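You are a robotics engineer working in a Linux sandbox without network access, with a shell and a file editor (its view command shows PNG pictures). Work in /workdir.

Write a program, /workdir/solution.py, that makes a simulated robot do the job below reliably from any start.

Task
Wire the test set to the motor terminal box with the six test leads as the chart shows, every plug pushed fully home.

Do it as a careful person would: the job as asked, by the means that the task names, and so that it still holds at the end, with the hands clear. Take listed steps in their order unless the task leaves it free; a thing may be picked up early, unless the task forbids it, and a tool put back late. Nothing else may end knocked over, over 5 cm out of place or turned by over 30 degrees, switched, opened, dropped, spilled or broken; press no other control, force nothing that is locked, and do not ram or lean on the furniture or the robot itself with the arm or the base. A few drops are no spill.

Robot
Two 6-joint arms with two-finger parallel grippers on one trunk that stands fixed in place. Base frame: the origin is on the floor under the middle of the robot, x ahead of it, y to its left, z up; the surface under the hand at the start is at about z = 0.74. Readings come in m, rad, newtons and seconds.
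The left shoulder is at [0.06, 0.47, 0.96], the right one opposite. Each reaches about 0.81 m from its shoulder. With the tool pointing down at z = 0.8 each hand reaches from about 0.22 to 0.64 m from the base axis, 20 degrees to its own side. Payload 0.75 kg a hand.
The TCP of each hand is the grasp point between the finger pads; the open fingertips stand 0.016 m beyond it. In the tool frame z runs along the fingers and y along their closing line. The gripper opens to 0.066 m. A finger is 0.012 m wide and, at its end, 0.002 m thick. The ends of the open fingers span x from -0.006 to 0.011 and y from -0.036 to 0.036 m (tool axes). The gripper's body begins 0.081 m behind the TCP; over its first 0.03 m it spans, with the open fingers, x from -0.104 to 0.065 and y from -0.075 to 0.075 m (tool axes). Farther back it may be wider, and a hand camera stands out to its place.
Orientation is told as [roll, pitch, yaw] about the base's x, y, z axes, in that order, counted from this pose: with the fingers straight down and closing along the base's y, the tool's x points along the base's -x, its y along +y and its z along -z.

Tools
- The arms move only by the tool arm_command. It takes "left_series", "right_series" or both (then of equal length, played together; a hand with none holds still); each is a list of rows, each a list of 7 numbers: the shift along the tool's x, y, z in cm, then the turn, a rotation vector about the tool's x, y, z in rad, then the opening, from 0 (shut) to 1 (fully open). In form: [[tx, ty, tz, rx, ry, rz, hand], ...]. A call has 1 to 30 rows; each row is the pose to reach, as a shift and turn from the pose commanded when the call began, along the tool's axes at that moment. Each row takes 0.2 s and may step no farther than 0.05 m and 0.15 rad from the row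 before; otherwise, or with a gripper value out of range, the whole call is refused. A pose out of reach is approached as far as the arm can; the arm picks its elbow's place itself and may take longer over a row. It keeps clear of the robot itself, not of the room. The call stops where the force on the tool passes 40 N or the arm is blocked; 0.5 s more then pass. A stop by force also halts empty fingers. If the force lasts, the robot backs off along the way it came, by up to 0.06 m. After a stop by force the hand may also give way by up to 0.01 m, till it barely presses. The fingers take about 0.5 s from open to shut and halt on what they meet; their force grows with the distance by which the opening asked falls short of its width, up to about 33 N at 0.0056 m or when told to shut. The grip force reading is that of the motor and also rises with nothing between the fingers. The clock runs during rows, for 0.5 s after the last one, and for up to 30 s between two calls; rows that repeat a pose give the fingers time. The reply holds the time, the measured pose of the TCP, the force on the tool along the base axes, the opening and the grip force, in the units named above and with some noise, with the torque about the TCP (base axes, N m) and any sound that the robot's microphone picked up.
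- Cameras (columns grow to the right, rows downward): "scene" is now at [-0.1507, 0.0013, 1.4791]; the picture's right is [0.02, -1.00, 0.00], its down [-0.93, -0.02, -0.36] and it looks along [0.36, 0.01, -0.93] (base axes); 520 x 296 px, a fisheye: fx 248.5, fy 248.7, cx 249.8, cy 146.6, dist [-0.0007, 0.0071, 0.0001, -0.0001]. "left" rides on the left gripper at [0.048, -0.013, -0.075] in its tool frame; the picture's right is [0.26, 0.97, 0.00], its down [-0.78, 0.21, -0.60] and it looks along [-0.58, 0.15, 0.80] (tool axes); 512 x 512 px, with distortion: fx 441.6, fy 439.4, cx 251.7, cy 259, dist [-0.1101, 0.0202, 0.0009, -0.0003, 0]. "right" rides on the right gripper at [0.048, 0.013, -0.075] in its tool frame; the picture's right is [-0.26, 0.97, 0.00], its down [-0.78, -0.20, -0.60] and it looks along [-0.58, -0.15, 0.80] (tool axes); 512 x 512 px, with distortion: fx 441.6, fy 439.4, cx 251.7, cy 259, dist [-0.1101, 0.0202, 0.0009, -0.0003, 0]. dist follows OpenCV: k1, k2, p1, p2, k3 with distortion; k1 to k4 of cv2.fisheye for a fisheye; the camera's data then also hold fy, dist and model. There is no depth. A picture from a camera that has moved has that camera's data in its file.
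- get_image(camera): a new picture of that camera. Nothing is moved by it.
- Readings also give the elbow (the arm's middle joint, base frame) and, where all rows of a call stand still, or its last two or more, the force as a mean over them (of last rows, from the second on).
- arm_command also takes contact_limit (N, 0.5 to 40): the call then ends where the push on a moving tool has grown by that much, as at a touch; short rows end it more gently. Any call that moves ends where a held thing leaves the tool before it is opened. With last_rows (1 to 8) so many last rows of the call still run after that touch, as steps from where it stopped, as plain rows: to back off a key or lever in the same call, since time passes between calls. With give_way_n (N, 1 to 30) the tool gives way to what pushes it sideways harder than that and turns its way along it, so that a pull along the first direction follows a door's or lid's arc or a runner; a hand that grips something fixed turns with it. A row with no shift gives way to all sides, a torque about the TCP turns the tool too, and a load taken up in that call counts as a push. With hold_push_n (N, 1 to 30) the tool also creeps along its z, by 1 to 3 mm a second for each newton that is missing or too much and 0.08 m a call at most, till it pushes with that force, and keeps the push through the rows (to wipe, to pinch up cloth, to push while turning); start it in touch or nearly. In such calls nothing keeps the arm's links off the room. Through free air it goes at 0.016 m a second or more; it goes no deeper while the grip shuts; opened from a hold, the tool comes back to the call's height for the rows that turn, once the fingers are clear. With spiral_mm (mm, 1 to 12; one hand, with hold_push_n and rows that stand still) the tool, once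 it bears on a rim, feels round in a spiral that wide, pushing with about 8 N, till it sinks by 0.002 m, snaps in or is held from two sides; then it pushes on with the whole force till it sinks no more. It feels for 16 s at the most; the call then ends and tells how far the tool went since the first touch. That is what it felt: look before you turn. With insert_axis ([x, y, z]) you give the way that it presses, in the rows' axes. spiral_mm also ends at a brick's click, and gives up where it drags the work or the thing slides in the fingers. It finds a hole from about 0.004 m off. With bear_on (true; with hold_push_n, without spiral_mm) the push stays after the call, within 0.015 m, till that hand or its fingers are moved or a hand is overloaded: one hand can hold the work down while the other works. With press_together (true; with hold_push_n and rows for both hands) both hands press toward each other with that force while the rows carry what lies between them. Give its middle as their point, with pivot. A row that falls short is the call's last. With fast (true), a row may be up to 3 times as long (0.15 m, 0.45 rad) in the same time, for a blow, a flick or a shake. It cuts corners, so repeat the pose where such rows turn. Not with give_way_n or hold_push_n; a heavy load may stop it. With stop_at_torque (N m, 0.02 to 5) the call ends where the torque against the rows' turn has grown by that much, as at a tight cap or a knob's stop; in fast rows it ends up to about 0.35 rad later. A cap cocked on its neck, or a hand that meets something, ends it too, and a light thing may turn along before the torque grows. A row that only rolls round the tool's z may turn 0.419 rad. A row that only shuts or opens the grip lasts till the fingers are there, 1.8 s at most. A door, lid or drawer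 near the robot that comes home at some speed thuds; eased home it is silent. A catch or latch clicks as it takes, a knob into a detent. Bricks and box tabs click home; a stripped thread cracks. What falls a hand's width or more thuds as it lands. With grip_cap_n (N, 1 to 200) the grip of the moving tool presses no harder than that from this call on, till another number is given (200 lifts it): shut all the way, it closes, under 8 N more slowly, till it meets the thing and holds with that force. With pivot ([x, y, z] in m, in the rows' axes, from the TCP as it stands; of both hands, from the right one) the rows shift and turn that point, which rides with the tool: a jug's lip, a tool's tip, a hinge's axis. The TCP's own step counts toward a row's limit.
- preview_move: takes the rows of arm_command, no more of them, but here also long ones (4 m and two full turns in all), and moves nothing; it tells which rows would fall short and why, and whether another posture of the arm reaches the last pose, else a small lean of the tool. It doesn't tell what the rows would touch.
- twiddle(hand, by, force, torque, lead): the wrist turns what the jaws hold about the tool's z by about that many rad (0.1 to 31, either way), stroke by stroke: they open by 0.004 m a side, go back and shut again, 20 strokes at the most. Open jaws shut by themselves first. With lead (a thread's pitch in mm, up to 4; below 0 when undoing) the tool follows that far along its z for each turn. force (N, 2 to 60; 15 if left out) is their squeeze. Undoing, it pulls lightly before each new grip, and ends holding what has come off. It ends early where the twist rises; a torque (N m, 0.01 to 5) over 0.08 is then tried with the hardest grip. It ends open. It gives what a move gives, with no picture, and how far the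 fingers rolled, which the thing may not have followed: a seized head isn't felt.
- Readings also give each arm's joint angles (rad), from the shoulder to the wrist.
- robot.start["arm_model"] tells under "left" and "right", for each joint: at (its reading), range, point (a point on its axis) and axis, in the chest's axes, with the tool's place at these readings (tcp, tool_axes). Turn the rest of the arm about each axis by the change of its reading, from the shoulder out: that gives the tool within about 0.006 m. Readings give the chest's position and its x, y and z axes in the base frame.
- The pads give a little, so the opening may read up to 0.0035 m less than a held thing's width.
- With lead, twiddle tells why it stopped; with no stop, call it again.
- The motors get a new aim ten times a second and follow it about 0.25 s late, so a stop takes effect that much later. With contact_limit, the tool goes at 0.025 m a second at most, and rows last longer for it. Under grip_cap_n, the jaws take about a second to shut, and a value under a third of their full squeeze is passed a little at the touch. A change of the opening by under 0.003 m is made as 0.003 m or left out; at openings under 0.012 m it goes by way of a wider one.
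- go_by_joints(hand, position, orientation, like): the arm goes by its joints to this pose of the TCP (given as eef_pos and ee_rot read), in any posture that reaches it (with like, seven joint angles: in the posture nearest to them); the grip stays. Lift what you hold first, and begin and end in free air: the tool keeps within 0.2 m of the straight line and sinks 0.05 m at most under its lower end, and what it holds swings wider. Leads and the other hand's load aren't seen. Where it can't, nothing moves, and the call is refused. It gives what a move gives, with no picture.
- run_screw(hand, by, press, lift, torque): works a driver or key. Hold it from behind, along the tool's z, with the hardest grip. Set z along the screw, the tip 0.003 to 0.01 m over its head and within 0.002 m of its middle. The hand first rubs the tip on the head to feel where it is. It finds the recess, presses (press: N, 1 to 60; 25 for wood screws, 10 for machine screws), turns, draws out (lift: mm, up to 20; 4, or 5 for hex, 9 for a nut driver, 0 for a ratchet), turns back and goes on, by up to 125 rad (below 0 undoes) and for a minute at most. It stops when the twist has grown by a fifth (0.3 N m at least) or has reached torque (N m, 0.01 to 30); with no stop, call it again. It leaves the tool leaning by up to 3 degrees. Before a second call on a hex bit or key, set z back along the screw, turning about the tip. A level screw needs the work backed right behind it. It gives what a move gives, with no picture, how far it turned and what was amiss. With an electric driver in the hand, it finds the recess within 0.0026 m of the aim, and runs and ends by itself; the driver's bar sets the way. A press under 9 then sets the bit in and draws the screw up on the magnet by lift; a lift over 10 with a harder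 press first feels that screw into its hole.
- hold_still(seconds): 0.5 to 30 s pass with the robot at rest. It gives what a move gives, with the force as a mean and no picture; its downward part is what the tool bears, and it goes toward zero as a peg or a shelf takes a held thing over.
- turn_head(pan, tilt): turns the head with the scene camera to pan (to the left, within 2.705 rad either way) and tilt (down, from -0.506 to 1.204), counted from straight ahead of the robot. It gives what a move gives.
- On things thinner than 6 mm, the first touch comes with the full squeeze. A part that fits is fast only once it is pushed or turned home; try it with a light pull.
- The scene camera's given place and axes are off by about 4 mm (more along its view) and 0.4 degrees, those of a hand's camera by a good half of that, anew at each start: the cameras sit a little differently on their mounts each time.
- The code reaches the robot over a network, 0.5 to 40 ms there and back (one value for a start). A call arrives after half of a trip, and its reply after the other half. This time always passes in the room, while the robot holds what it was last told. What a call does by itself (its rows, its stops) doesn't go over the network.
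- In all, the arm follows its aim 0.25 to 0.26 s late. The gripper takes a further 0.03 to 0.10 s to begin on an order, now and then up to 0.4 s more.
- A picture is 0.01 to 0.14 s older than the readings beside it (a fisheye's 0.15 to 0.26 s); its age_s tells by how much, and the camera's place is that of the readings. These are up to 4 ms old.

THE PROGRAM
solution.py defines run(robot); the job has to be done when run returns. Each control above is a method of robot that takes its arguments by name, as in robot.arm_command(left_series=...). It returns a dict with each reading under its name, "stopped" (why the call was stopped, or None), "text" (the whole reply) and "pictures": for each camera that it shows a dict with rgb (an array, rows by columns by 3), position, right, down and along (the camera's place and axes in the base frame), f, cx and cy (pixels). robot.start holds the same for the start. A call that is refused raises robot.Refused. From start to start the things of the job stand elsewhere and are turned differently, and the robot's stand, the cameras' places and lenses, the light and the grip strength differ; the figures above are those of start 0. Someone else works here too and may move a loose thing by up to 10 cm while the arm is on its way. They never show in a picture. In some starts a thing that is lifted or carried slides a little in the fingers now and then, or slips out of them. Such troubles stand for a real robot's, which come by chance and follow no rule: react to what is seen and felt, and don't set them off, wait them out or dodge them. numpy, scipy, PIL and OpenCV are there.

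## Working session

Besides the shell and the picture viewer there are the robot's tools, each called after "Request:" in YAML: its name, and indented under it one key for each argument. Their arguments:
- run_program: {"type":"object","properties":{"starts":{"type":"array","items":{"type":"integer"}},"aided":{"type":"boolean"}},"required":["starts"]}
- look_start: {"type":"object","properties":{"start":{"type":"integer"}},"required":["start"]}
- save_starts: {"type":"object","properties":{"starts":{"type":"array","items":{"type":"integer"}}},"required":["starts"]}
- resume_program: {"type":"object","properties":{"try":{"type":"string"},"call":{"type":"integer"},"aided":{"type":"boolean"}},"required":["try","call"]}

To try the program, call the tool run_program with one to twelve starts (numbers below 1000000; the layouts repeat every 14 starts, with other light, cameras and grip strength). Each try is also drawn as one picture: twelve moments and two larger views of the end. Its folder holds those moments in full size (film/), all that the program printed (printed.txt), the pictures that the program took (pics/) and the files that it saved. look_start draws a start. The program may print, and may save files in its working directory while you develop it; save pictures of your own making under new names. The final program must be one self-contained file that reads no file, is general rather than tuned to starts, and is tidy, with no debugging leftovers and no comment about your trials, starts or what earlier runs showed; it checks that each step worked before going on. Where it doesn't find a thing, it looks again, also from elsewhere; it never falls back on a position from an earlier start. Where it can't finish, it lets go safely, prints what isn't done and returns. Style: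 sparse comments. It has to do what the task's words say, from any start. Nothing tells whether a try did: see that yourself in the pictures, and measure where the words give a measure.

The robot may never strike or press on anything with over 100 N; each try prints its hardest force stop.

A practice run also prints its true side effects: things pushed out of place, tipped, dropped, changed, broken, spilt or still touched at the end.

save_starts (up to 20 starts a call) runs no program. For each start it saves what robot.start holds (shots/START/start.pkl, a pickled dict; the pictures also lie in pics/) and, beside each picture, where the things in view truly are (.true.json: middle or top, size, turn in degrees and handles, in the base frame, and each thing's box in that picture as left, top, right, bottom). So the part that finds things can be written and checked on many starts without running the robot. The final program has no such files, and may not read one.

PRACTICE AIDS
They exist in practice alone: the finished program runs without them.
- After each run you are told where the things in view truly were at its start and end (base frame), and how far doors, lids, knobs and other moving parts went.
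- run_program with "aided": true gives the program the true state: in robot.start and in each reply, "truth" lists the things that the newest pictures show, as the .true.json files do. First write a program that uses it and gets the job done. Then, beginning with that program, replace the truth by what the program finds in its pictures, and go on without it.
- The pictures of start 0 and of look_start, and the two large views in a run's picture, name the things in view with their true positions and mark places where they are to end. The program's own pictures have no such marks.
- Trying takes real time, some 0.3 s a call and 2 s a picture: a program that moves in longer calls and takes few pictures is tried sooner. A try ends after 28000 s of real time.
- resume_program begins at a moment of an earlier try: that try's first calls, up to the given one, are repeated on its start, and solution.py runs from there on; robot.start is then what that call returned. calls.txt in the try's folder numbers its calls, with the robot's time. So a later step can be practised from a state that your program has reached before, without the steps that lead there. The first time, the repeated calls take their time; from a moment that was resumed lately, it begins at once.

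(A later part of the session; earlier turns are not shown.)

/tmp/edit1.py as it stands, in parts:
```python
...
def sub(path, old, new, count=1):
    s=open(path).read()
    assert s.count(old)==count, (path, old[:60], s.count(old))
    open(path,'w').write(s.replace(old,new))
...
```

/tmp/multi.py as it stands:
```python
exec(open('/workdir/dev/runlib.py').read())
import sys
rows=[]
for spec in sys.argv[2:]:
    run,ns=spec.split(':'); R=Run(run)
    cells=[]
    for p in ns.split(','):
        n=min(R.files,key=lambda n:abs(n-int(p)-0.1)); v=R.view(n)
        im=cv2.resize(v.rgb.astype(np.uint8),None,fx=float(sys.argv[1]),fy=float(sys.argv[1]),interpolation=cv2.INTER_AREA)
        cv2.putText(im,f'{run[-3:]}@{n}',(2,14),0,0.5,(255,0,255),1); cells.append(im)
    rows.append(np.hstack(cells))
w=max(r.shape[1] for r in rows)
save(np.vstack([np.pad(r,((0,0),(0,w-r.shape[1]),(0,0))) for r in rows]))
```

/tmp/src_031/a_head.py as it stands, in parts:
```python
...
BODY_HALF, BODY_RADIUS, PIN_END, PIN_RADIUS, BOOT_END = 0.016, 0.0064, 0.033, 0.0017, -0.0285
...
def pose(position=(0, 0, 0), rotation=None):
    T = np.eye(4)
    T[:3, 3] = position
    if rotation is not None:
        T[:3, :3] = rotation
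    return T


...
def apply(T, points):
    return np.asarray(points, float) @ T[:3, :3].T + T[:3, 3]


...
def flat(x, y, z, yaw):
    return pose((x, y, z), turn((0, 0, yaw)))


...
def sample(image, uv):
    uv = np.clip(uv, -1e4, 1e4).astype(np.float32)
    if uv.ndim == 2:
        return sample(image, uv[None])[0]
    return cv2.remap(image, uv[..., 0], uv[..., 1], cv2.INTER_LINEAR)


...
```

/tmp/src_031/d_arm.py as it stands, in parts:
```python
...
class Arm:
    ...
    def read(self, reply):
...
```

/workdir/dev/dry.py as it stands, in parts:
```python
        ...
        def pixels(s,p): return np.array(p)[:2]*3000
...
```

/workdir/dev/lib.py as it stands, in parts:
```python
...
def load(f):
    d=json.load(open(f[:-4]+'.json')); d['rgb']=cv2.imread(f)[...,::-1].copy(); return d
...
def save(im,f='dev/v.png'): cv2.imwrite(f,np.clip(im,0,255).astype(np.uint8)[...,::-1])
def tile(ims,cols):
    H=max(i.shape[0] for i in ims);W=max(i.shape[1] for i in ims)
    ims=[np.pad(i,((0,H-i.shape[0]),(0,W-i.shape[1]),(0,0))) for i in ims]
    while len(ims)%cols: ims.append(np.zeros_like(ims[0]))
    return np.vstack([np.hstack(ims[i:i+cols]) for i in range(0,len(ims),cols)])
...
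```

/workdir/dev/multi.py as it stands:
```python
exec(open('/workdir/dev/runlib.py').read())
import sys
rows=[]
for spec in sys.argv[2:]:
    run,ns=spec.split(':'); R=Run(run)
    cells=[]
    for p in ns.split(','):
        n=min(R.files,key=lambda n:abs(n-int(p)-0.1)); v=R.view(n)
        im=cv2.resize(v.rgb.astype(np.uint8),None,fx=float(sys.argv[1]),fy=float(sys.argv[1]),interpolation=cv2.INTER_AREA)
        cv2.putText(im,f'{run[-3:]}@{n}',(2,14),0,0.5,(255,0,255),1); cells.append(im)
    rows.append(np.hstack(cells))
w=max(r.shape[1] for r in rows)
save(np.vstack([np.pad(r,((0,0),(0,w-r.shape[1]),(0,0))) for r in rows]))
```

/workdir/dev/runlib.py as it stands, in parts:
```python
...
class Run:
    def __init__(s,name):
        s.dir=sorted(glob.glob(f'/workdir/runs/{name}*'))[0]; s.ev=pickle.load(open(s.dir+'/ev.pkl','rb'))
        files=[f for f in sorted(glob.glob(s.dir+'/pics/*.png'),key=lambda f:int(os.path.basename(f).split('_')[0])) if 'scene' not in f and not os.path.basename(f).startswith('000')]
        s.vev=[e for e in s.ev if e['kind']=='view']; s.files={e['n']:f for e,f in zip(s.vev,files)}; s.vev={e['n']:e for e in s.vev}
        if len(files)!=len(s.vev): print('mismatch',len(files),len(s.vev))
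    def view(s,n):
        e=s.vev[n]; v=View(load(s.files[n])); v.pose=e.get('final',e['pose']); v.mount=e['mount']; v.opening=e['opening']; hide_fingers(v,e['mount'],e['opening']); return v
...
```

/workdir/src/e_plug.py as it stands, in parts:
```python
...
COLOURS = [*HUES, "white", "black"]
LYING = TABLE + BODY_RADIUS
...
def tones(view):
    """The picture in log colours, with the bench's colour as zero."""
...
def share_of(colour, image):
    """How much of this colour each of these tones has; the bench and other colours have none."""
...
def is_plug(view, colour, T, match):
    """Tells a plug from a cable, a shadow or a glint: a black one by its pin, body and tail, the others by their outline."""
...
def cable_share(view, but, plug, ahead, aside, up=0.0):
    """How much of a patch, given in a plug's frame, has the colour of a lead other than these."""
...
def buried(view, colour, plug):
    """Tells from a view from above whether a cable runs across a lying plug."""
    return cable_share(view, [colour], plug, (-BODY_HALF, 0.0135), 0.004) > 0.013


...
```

```bash
cd /workdir; cat dev/lib.py; cat > dev/t61.py <<'EOF'
exec(open('/workdir/dev/runlib.py').read())
import re,sys
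rows=[]
for d in sorted(glob.glob('/workdir/runs/03[0-3]_start*')):
    name=os.path.basename(d)
    lines=open(d+'/log.txt').read().split('\n'); cands=[]; picks=[]
    for l in lines:
        m=re.match(r'\[(\d+)\] (.*)',l)
        if not m: continue
        n,t=int(m[1]),m[2]
        if t.startswith('cand'):
            w=t.split(); nums=list(map(float,re.findall(r'-?\d+\.?\d*(?:e-?\d+)?',t)))
            cands.append((n,w[1],nums[:2],nums[3]))
        elif t.startswith(('== direct','== lay')):
            w=t.split(); nums=list(map(float,re.findall(r'-?\d+\.?\d*(?:e-?\d+)?',t)))
            c=next((c for c in cands[::-1] if c[1]==w[2] and np.hypot(c[2][0]-nums[0],c[2][1]-nums[1])<0.0005),None)
            picks.append([n,w[1],w[2],c,''])
        elif t.startswith('!!') and picks: picks[-1][4]+=t[11:50]
        elif t.startswith('== seated') and picks: picks[-1][4]+=' ok' if 'True' in t else ' nosnap'
    R=Run(name+'/' if False else name) if True else None
    R.dir=d
    if not R.dir==d: continue
    for n,kind,colour,c,res in picks:
        if c is None or c[0] not in R.files: continue
        v=R.view(c[0]); T=flat(*c[2],LYING,np.radians(c[3]))
        ahead,aside=np.mgrid[-50:51,-30:31]/1000
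        uv=v.pixels(apply(T,np.dstack([ahead,aside,0*ahead])))
        rows.append(dict(run=name,n=n,view=c[0],kind=kind,colour=colour,res=res,rgb=sample(v.rgb,uv),tones=sample(tones(v),uv),free=sample(v.free,uv)))
    print(name,len(rows),flush=True)
pickle.dump(rows,open('/tmp/picks.pkl','wb'))
EOF
sed -i "s|sorted(glob.glob(f'/workdir/runs/{name}\*'))\[0\]|sorted(glob.glob(f'/workdir/runs/{name}*'),key=len)[0]|" dev/runlib.py; time python dev/t61.py | tail -3
```

```text
import glob, json, pickle, os
os.chdir('/workdir')
for _f in sorted(glob.glob('src/*.py'))+['dev/dbg.py']: exec(compile(open(_f).read(),_f,'exec'))
np.set_printoptions(suppress=True,precision=4,linewidth=200)
def load(f):
    d=json.load(open(f[:-4]+'.json')); d['rgb']=cv2.imread(f)[...,::-1].copy(); return d
class Fake:
    def __init__(s,i): s.start=pickle.load(open(f'shots/{i}/start.pkl','rb'))
def save(im,f='dev/v.png'): cv2.imwrite(f,np.clip(im,0,255).astype(np.uint8)[...,::-1])
def tile(ims,cols):
    H=max(i.shape[0] for i in ims);W=max(i.shape[1] for i in ims)
    ims=[np.pad(i,((0,H-i.shape[0]),(0,W-i.shape[1]),(0,0))) for i in ims]
    while len(ims)%cols: ims.append(np.zeros_like(ims[0]))
    return np.vstack([np.hstack(ims[i:i+cols]) for i in range(0,len(ims),cols)])
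def draw(v,T,im=None,col=(255,0,255),sc=1):
    im=v.rgb.copy() if im is None else im
    p,n,k=plug_outline(v,T)
    for u in (v.lens(apply(T,p))+0.5)*sc-0.5:
        x,y=u.round().astype(int)
        if 0<=x<im.shape[1] and 0<=y<im.shape[0]: im[y:y+2,x:x+2]=col
    return im
def crop(v,T,half=60,sc=3,col=(255,0,255)):
    im=cv2.resize(v.rgb,None,fx=sc,fy=sc,interpolation=cv2.INTER_CUBIC); draw(v,T,im,col,sc)
    x,y=(v.lens(T[:3,3])*sc).astype(int); h=half*sc
    return np.pad(im,((h,h),(h,h),(0,0)))[y:y+2*h,x:x+2*h][::-1,::-1]
033_start298 1094
033_start312 1119
033_start326 1138
real	0m18.771s
user	0m16.202s
sys	0m0.919s
```

```bash
cd /workdir; cat > dev/t62.py <<'EOF'
exec(open('/workdir/dev/runlib.py').read())
rows=pickle.load(open('/tmp/picks.pkl','rb'))
def own(r):
    c=r['colour']; s=share_of(c,r['tones']); 
    ref=np.median(s[50-12:50+12,27:34])
    m=(s>max({"black":0.8,"white":0.2}.get(c,0.25),0.5*ref))&(r['free']>0.99)
    L=m[50-20:50+33,30+10:30+14].sum()/4; Rr=m[50-20:50+33,30-13:30-9].sum()/4
    return L,Rr
for r in rows: r['own']=own(r)
sel=sorted(rows,key=lambda r:-min(r['own'])*5-max(r['own']))[:60]
out=[]
for i,r in enumerate(sel):
    im=np.ascontiguousarray(cv2.resize(255*(r['rgb']/255)**0.7,None,fx=2,fy=2,interpolation=cv2.INTER_CUBIC)[::-1,::-1].clip(0,255).astype(np.uint8))
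    cv2.putText(im,str(i),(3,14),0,0.5,(255,0,255),1); out.append(im)
    if i<40: print(i,r['run'],r['n'],r['kind'],r['colour'],np.round(r['own'],1),r['res'][:70])
save(tile(out,12))
print(len(rows), np.mean([('ok' in r['res'] and len(r['res'])<4) or r['res']=='' for r in rows]))
EOF
python dev/t62.py
```

```text
0 033_start298 1236 direct white [6.5 6.8] the white plug cannot be taken that way
1 033_start298 994 direct white [ 5.5 10. ]  nosnapthe fingers did not close on the seatedthe white plug is not in
2 033_start298 1141 lay white [7.2 4.5] the white plug cannot be taken that way
3 033_start298 1195 lay white [5.2 4.8] the right hand met something
4 033_start298 1151 lay white [4.5 5. ] the white plug cannot be taken that way
5 030_start217 868 direct green [6.2 4. ] the right hand met something
6 033_start298 1161 lay white [4. 5.] the right hand met something
7 031_start201 304 direct black [ 0.  23.5]  ok
8 031_start200 833 lay white [19.8  0. ] the left hand met somethinga white plug was not found
9 031_start200 796 lay white [ 0.  18.8] the white plug is no longer seen in the
10 030_start237 685 lay white [17.8  0. ] 
11 030_start209 609 lay white [16.8  0. ] 
12 030_start223 578 lay white [15.  0.] 
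13 030_start55 570 lay white [14.  0.] 
14 033_start286 753 lay green [5.8 1.5] 
15 033_start298 909 lay white [ 0.  12.5] 
16 031_start200 984 lay white [12.2  0. ] 
17 030_start251 596 lay white [11.8  0. ] 
18 033_start298 1277 lay white [1.  5.8] 
19 030_start223 142 direct black [9.5 0. ]  ok
20 032_start276 419 lay yellow [0.  9.2] 
21 033_start312 734 lay white [6.2 0. ] 
22 033_start280 234 lay white [5.8 0. ] 
23 030_start223 130 direct black [5.5 0. ] the fingers did not close on the black 
24 031_start206 883 lay green [0. 5.] 
25 030_start55 113 direct black [4.5 0. ]  ok
26 033_start284 948 lay blue [4.5 0. ] 
27 031_start200 947 lay white [4.2 0. ] the left hand met something
28 033_start200 617 lay white [4.2 0. ] 
29 030_start209 132 direct black [4. 0.]  ok
30 033_start293 393 direct yellow [4. 0.]  nosnap ok
31 030_start223 116 direct black [3.8 0. ] the fingers did not close on the black 
32 031_start206 1029 lay blue [3.5 0. ] 
33 032_start200 1078 lay blue [3.5 0. ] 
34 031_start207 957 lay white [3.2 0. ] the fingers did not close on the white 
35 031_start200 1056 lay blue [3. 0.] 
36 031_start211 465 lay white [0. 3.] 
37 030_start222 247 direct red [2.8 0. ]  ok
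38 030_start237 492 lay green [0.  2.8] the fingers did not get down beside the
39 031_start224 1204 lay blue [2.8 0. ] 
1138 0.9340949033391915
```

View /workdir/dev/v.png

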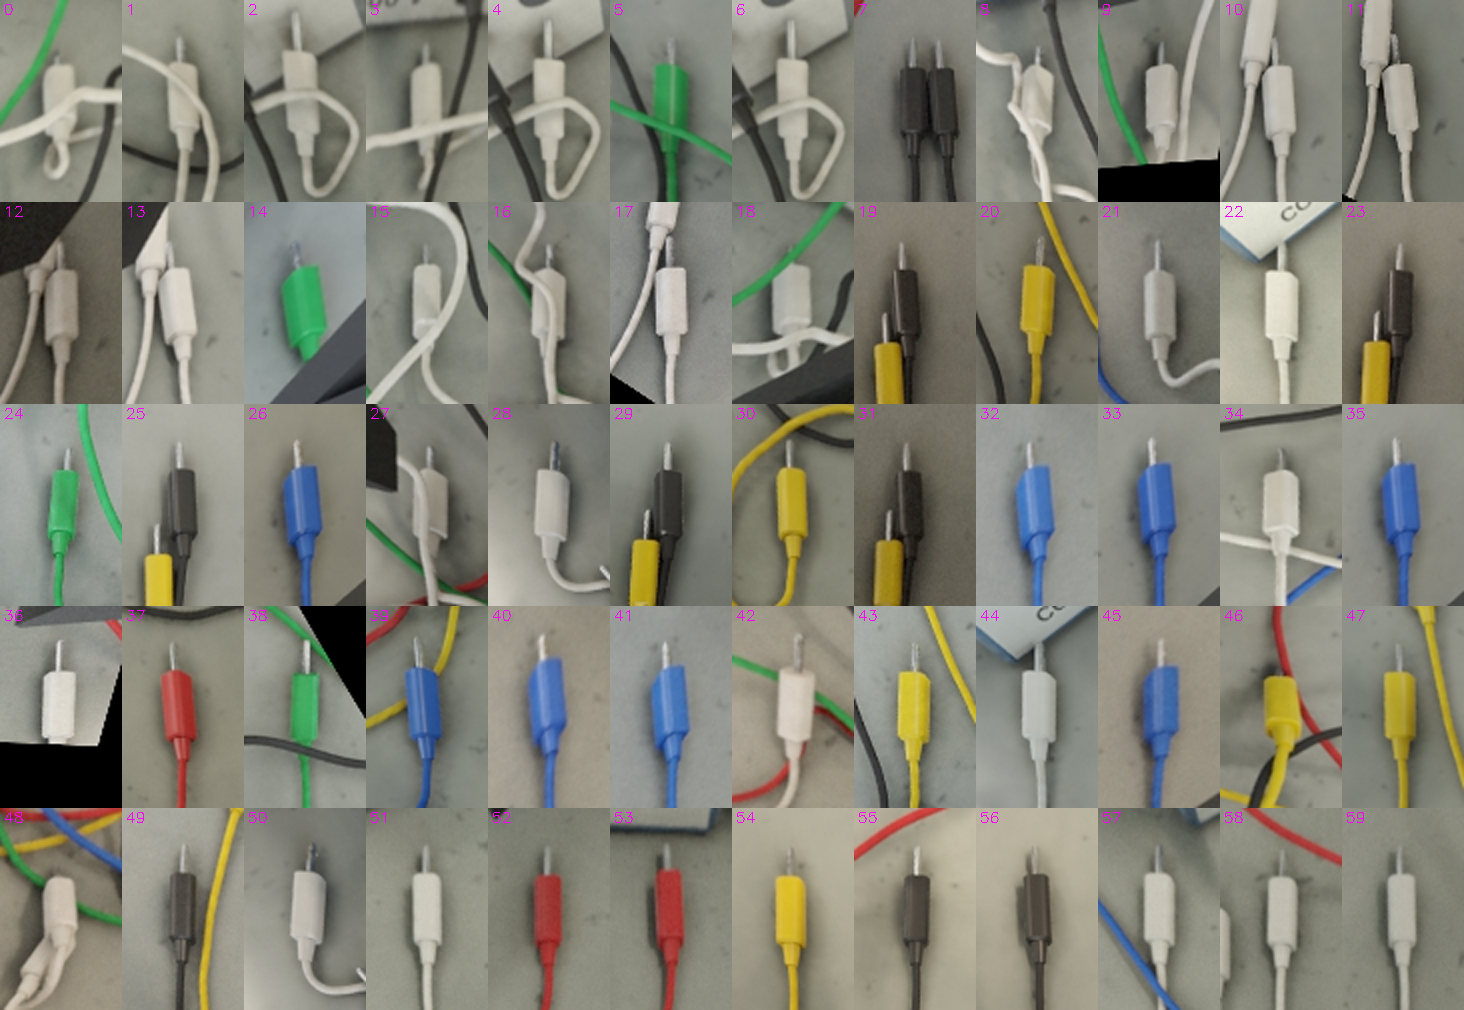

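```bash
cd /workdir; sed -i "s|runs/03\[0-3\]_start\*|runs/0[23][0-9]_start*|" dev/t61.py; time python dev/t61.py 2>&1 | tail -1; cat > dev/t62.py <<'EOF'
exec(open('/workdir/dev/runlib.py').read())
rows=pickle.load(open('/tmp/picks.pkl','rb'))
def own(r):
    c=r['colour']; s=share_of(c,r['tones']); 
    m=(s>{"black":0.8,"white":0.2}.get(c,0.25))&(r['free']>0.99)
    return m[50-30:50+28,30+11:30+15].mean(),m[50-30:50+28,30-14:30-10].mean()
for r in rows: r['own']=own(r)
sel=sorted(rows,key=lambda r:-min(r['own']))[:48]
out=[]
for i,r in enumerate(sel):
    im=np.ascontiguousarray(cv2.resize(255*(r['rgb']/255)**0.7,None,fx=2,fy=2,interpolation=cv2.INTER_CUBIC)[::-1,::-1].clip(0,255).astype(np.uint8))
    cv2.putText(im,str(i),(3,14),0,0.5,(255,0,255),1); out.append(im)
    print(i,r['run'],r['n'],r['kind'],r['colour'],np.round(r['own'],2),r['res'][:40])
save(tile(out,12))
print(len(rows))
EOF
python dev/t62.py
```

```text
FileNotFoundError: [Errno 2] No such file or directory: '/workdir/runs/024_start100/log.txt'
0 033_start298 1236 direct white [0.11 0.13] the white plug cannot be taken that way
1 033_start298 1277 lay white [0.11 0.11] 
2 033_start298 994 direct white [0.1  0.23]  nosnapthe fingers did not close on the 
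3 030_start217 868 direct green [0.11 0.09] the right hand met something
4 033_start298 1195 lay white [0.09 0.08] the right hand met something
5 031_start207 957 lay white [0.08 0.07] the fingers did not close on the white 
6 033_start298 1141 lay white [0.07 0.08] the white plug cannot be taken that way
7 033_start298 1151 lay white [0.07 0.09] the white plug cannot be taken that way
8 033_start298 1161 lay white [0.07 0.09] the right hand met something
9 033_start298 909 lay white [0.04 0.25] 
10 033_start286 753 lay green [0.08 0.01] 
11 030_start203 48 lay white [0. 0.] 
12 030_start203 67 direct red [0. 0.]  ok
13 030_start203 108 direct red [0. 0.]  ok
14 030_start203 161 lay yellow [0. 0.] 
15 030_start203 180 direct black [0. 0.]  ok
16 030_start203 219 direct black [0. 0.]  ok
17 030_start203 275 lay white [0. 0.] 
18 030_start203 296 lay white [0. 0.] 
19 030_start203 317 direct white [0. 0.]  ok ok
20 030_start203 381 direct white [0. 0.]  ok
21 030_start203 438 lay yellow [0. 0.] 
22 030_start203 461 direct yellow [0. 0.]  ok
23 030_start203 502 direct yellow [0. 0.]  ok
24 030_start203 561 lay blue [0. 0.] 
25 030_start203 582 lay blue [0. 0.] 
26 030_start203 603 direct blue [0. 0.]  ok
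27 030_start203 646 lay blue [0. 0.] 
28 030_start203 665 direct blue [0. 0.]  ok
29 030_start203 726 lay green [0. 0.] 
30 030_start203 749 lay green [0. 0.] 
31 030_start203 772 lay green [0. 0.] 
32 030_start203 795 lay green [0. 0.] 
33 030_start203 816 direct green [0. 0.]  ok
34 030_start203 857 direct green [0. 0.]  ok
35 030_start204 43 lay black [0. 0.] 
36 030_start204 62 direct red [0. 0.]  ok
37 030_start204 105 direct red [0. 0.]  ok
38 030_start204 160 direct white [0. 0.]  ok
39 030_start204 203 direct white [0. 0.]  ok
40 030_start204 254 direct black [0. 0.]  ok
41 030_start204 297 direct black [0. 0.]  ok
42 030_start204 352 lay yellow [0. 0.] 
43 030_start204 373 direct yellow [0. 0.]  ok
44 030_start204 412 direct yellow [0. 0.]  ok
45 030_start204 469 lay blue [0. 0.] 
46 030_start204 490 direct blue [0. 0.]  ok
47 030_start204 533 lay blue [0. 0.] 
1138
real	0m4.667s
user	0m4.540s
sys	0m0.201s
```

View /workdir/dev/v.png

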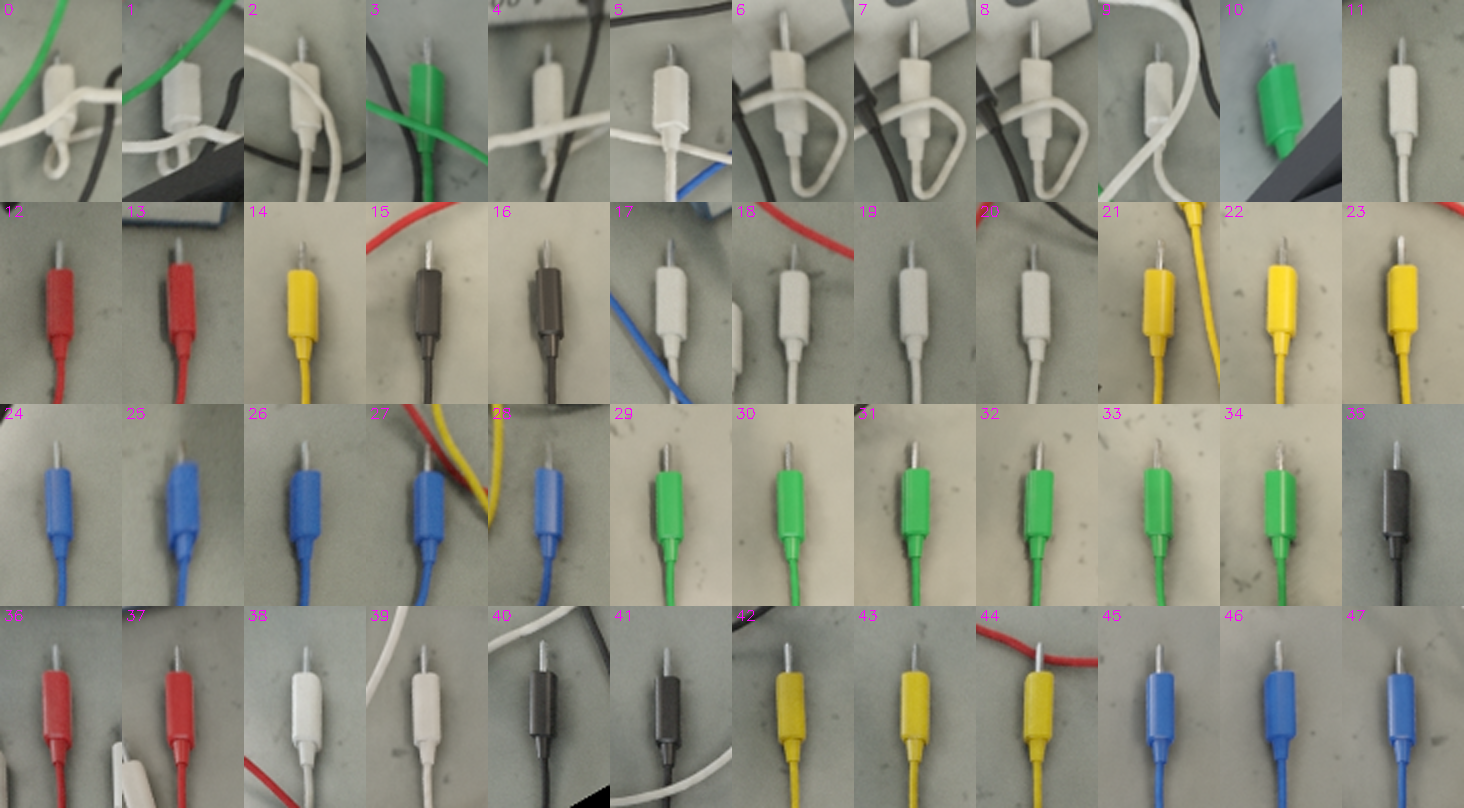

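```bash
cd /workdir; rm -rf /tmp/src_033; cp -r src /tmp/src_033; cat > /tmp/e34.py <<'EOF'
exec(open('/tmp/edit1.py').read())
sub('src/e_plug.py','''    """Tells from a view from above whether a cable runs across a lying plug."""
    return cable_share(view, [colour], plug, (-BODY_HALF, 0.0135), 0.004) > 0.013
''','''    """Tells from a view from above whether a cable runs across a lying plug. Its own cable then shows on both sides of it."""
    others = [other for other in COLOURS if other != colour]
    own = min(cable_share(view, others, plug @ pose((0, aside, 0)), (-0.021, 0.028), 0.0015) for aside in (0.0125, -0.0125))
    return 0.035 < own < 0.4 or cable_share(view, [colour], plug, (-BODY_HALF, 0.0135), 0.004) > 0.013
''')
EOF
python /tmp/e34.py; python dev/build.py dev; cat > dev/t63.py <<'EOF'
exec(open('/workdir/dev/runlib.py').read())
import re
tot=0
for d in sorted(glob.glob('/workdir/runs/0[23][0-9]_start*')):
    if not os.path.exists(d+'/log.txt') or os.path.basename(d)<'026': continue
    name=os.path.basename(d); R=Run(name); last=None
    for l in open(d+'/log.txt'):
        m=re.match(r'\[(\d+)\] cand (\w+) (.*)',l)
        if not m or int(m[1]) not in R.files or int(m[1])<45: continue
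        n=int(m[1]); nums=list(map(float,re.findall(r'-?\d+\.?\d*(?:e-?\d+)?',m[3])))
        if nums[4]<0.66: continue
        if last!=n: v=R.view(n); last=n
        if v.opening<0.06: continue
        T=flat(*nums[:2],LYING,np.radians(nums[3])); colour=m[2]; tot+=1
        others = [other for other in COLOURS if other != colour]
        own = min(cable_share(v, others, T @ pose((0, aside, 0)), (-0.021, 0.028), 0.0015) for aside in (0.0125, -0.0125))
        if own>0.02: print(name,n,colour,nums[:2],round(own,3),nums[4],is_plug(v,colour,T,nums[4]))
print(tot)
EOF
time python dev/t63.py 2>&1 | tail -50
```

```text
2037 lines
028_start103 531 yellow [0.332, -0.058] 0.026 0.7684 False
028_start103 533 yellow [0.328, -0.058] 0.112 0.71 False
028_start103 537 yellow [0.328, -0.056] 0.051 0.7022 False
028_start103 561 yellow [0.3172, -0.0792] 0.194 0.6874 True
028_start244 418 white [0.3992, 0.3118] 0.454 0.6612 False
029_start203 791 green [0.3938, -0.1999] 0.112 0.8254 True
029_start203 809 green [0.456, -0.1745] 0.117 0.8395 True
029_start210 483 white [0.3611, 0.1005] 0.179 0.677 False
029_start210 528 white [0.3611, 0.1005] 0.199 0.6858 False
029_start215 519 yellow [0.3348, -0.0626] 0.148 0.7179 False
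029_start215 521 yellow [0.3328, -0.0626] 0.102 0.6949 False
029_start215 527 yellow [0.334, -0.062] 0.077 0.7217 False
029_start215 529 yellow [0.336, -0.062] 0.173 0.7761 False
029_start215 535 yellow [0.332, -0.06] 0.112 0.6839 False
030_start209 601 white [0.4773, 0.2941] 0.082 0.6838 False
030_start209 603 white [0.5089, 0.4483] 1.0 0.6691 False
030_start217 868 green [0.3905, -0.2037] 0.097 0.8079 True
030_start55 562 white [0.5095, 0.4495] 1.0 0.6784 False
031_start200 855 white [0.4544, 0.2069] 0.26 0.6734 False
031_start200 914 white [0.246, -0.462] 0.398 0.6704 False
031_start200 937 white [0.4544, 0.2069] 0.245 0.6801 False
031_start200 1254 white [0.3703, 0.381] 0.617 0.6648 False
031_start212 577 white [0.4033, 0.327] 0.148 0.6752 False
031_start214 652 white [0.4176, 0.5289] 0.418 0.6632 False
031_start224 709 white [0.3571, 0.0886] 0.026 0.678 False
032_start212 77 white [0.4432, 0.3323] 0.194 0.6679 False
032_start212 570 white [0.3964, 0.3275] 0.153 0.6773 False
032_start270 208 yellow [0.4021, -0.0996] 0.082 0.7319 True
032_start270 218 yellow [0.4021, -0.0996] 0.117 0.7302 True
032_start270 1157 white [0.324, 0.536] 0.393 0.6619 False
032_start270 1297 white [0.35, 0.654] 0.306 0.6677 False
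032_start276 628 white [0.4077, 0.3603] 0.138 0.6666 False
033_start286 45 white [0.322, -0.593] 0.061 0.6602 False
033_start286 553 white [0.4019, 0.3108] 0.214 0.6767 False
033_start286 591 white [0.341, 0.0918] 0.138 0.6739 False
033_start298 990 white [0.4156, -0.0164] 0.128 0.6777 False
033_start298 994 white [0.4156, -0.0144] 0.117 0.6753 True
033_start298 1139 white [0.5249, -0.1103] 0.087 0.6949 True
033_start298 1149 white [0.5249, -0.1123] 0.087 0.7445 True
033_start298 1159 white [0.5249, -0.1123] 0.082 0.749 True
033_start298 1193 white [0.5003, -0.0856] 0.097 0.7911 True
033_start298 1236 white [0.4749, -0.0319] 0.133 0.6948 True
033_start298 1255 white [0.4829, -0.0379] 0.112 0.6755 False
033_start298 1257 white [0.4809, -0.0359] 0.102 0.7119 False
033_start298 1263 white [0.48, -0.038] 0.102 0.6801 False
033_start298 1275 white [0.486, -0.038] 0.041 0.6631 True
033_start312 649 white [0.4222, 0.5439] 0.403 0.671 False
3227
real	0m37.253s
user	0m34.754s
sys	0m1.279s
```

```bash
cd /workdir; python dev/multi.py 0.7 032_start270:208,218 029_start203:791,809 028_start103:561 030_start217:868; python dev/ov.py 032 270 | cut -c1-500; timeout 550 python dev/dry.py 4 2>&1 | tail -5
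```

```text
270 : yelR BLAl =17.1 BLAr =17.8 yelL <202 yellow plug cannot be taken that way> yelL <212 yellow plug cannot be taken that way> yelL YELr =16.6 YELl =17.7 c15.8/16./16.1 REDl =16.4 REDl =16.3 c16.1/16.3/16.1 c15.8/16./16.1 greR GREr =16.4 GREl =17.5 c15.9/16.3/16.1 c15.8/16./16. whiL whiL WHIl <768 white plug sits askew in fingers> whiL <899 a white plug was not found> c16./16.4/16. c16./15.9/16. bluL BLUl =17.2 BLUl =16.6 c15.9/16.3/15.9 c17.1 c17.2 c17.2 c17.5 c15.8/16./15.8 c16.3 c16.3 c16.8

== lay blue left [0.4976 0.4935] 10 to [0.37   0.2935] 20 0.06655
== lay blue left [0.35   0.1935] -40 to [ 0.33   -0.0065] -20 0.1944
== direct blue left [0.37   0.2935] 20 (0, 2)
== direct blue right [ 0.33   -0.0065] -20 (1, 3)
== home 12
```

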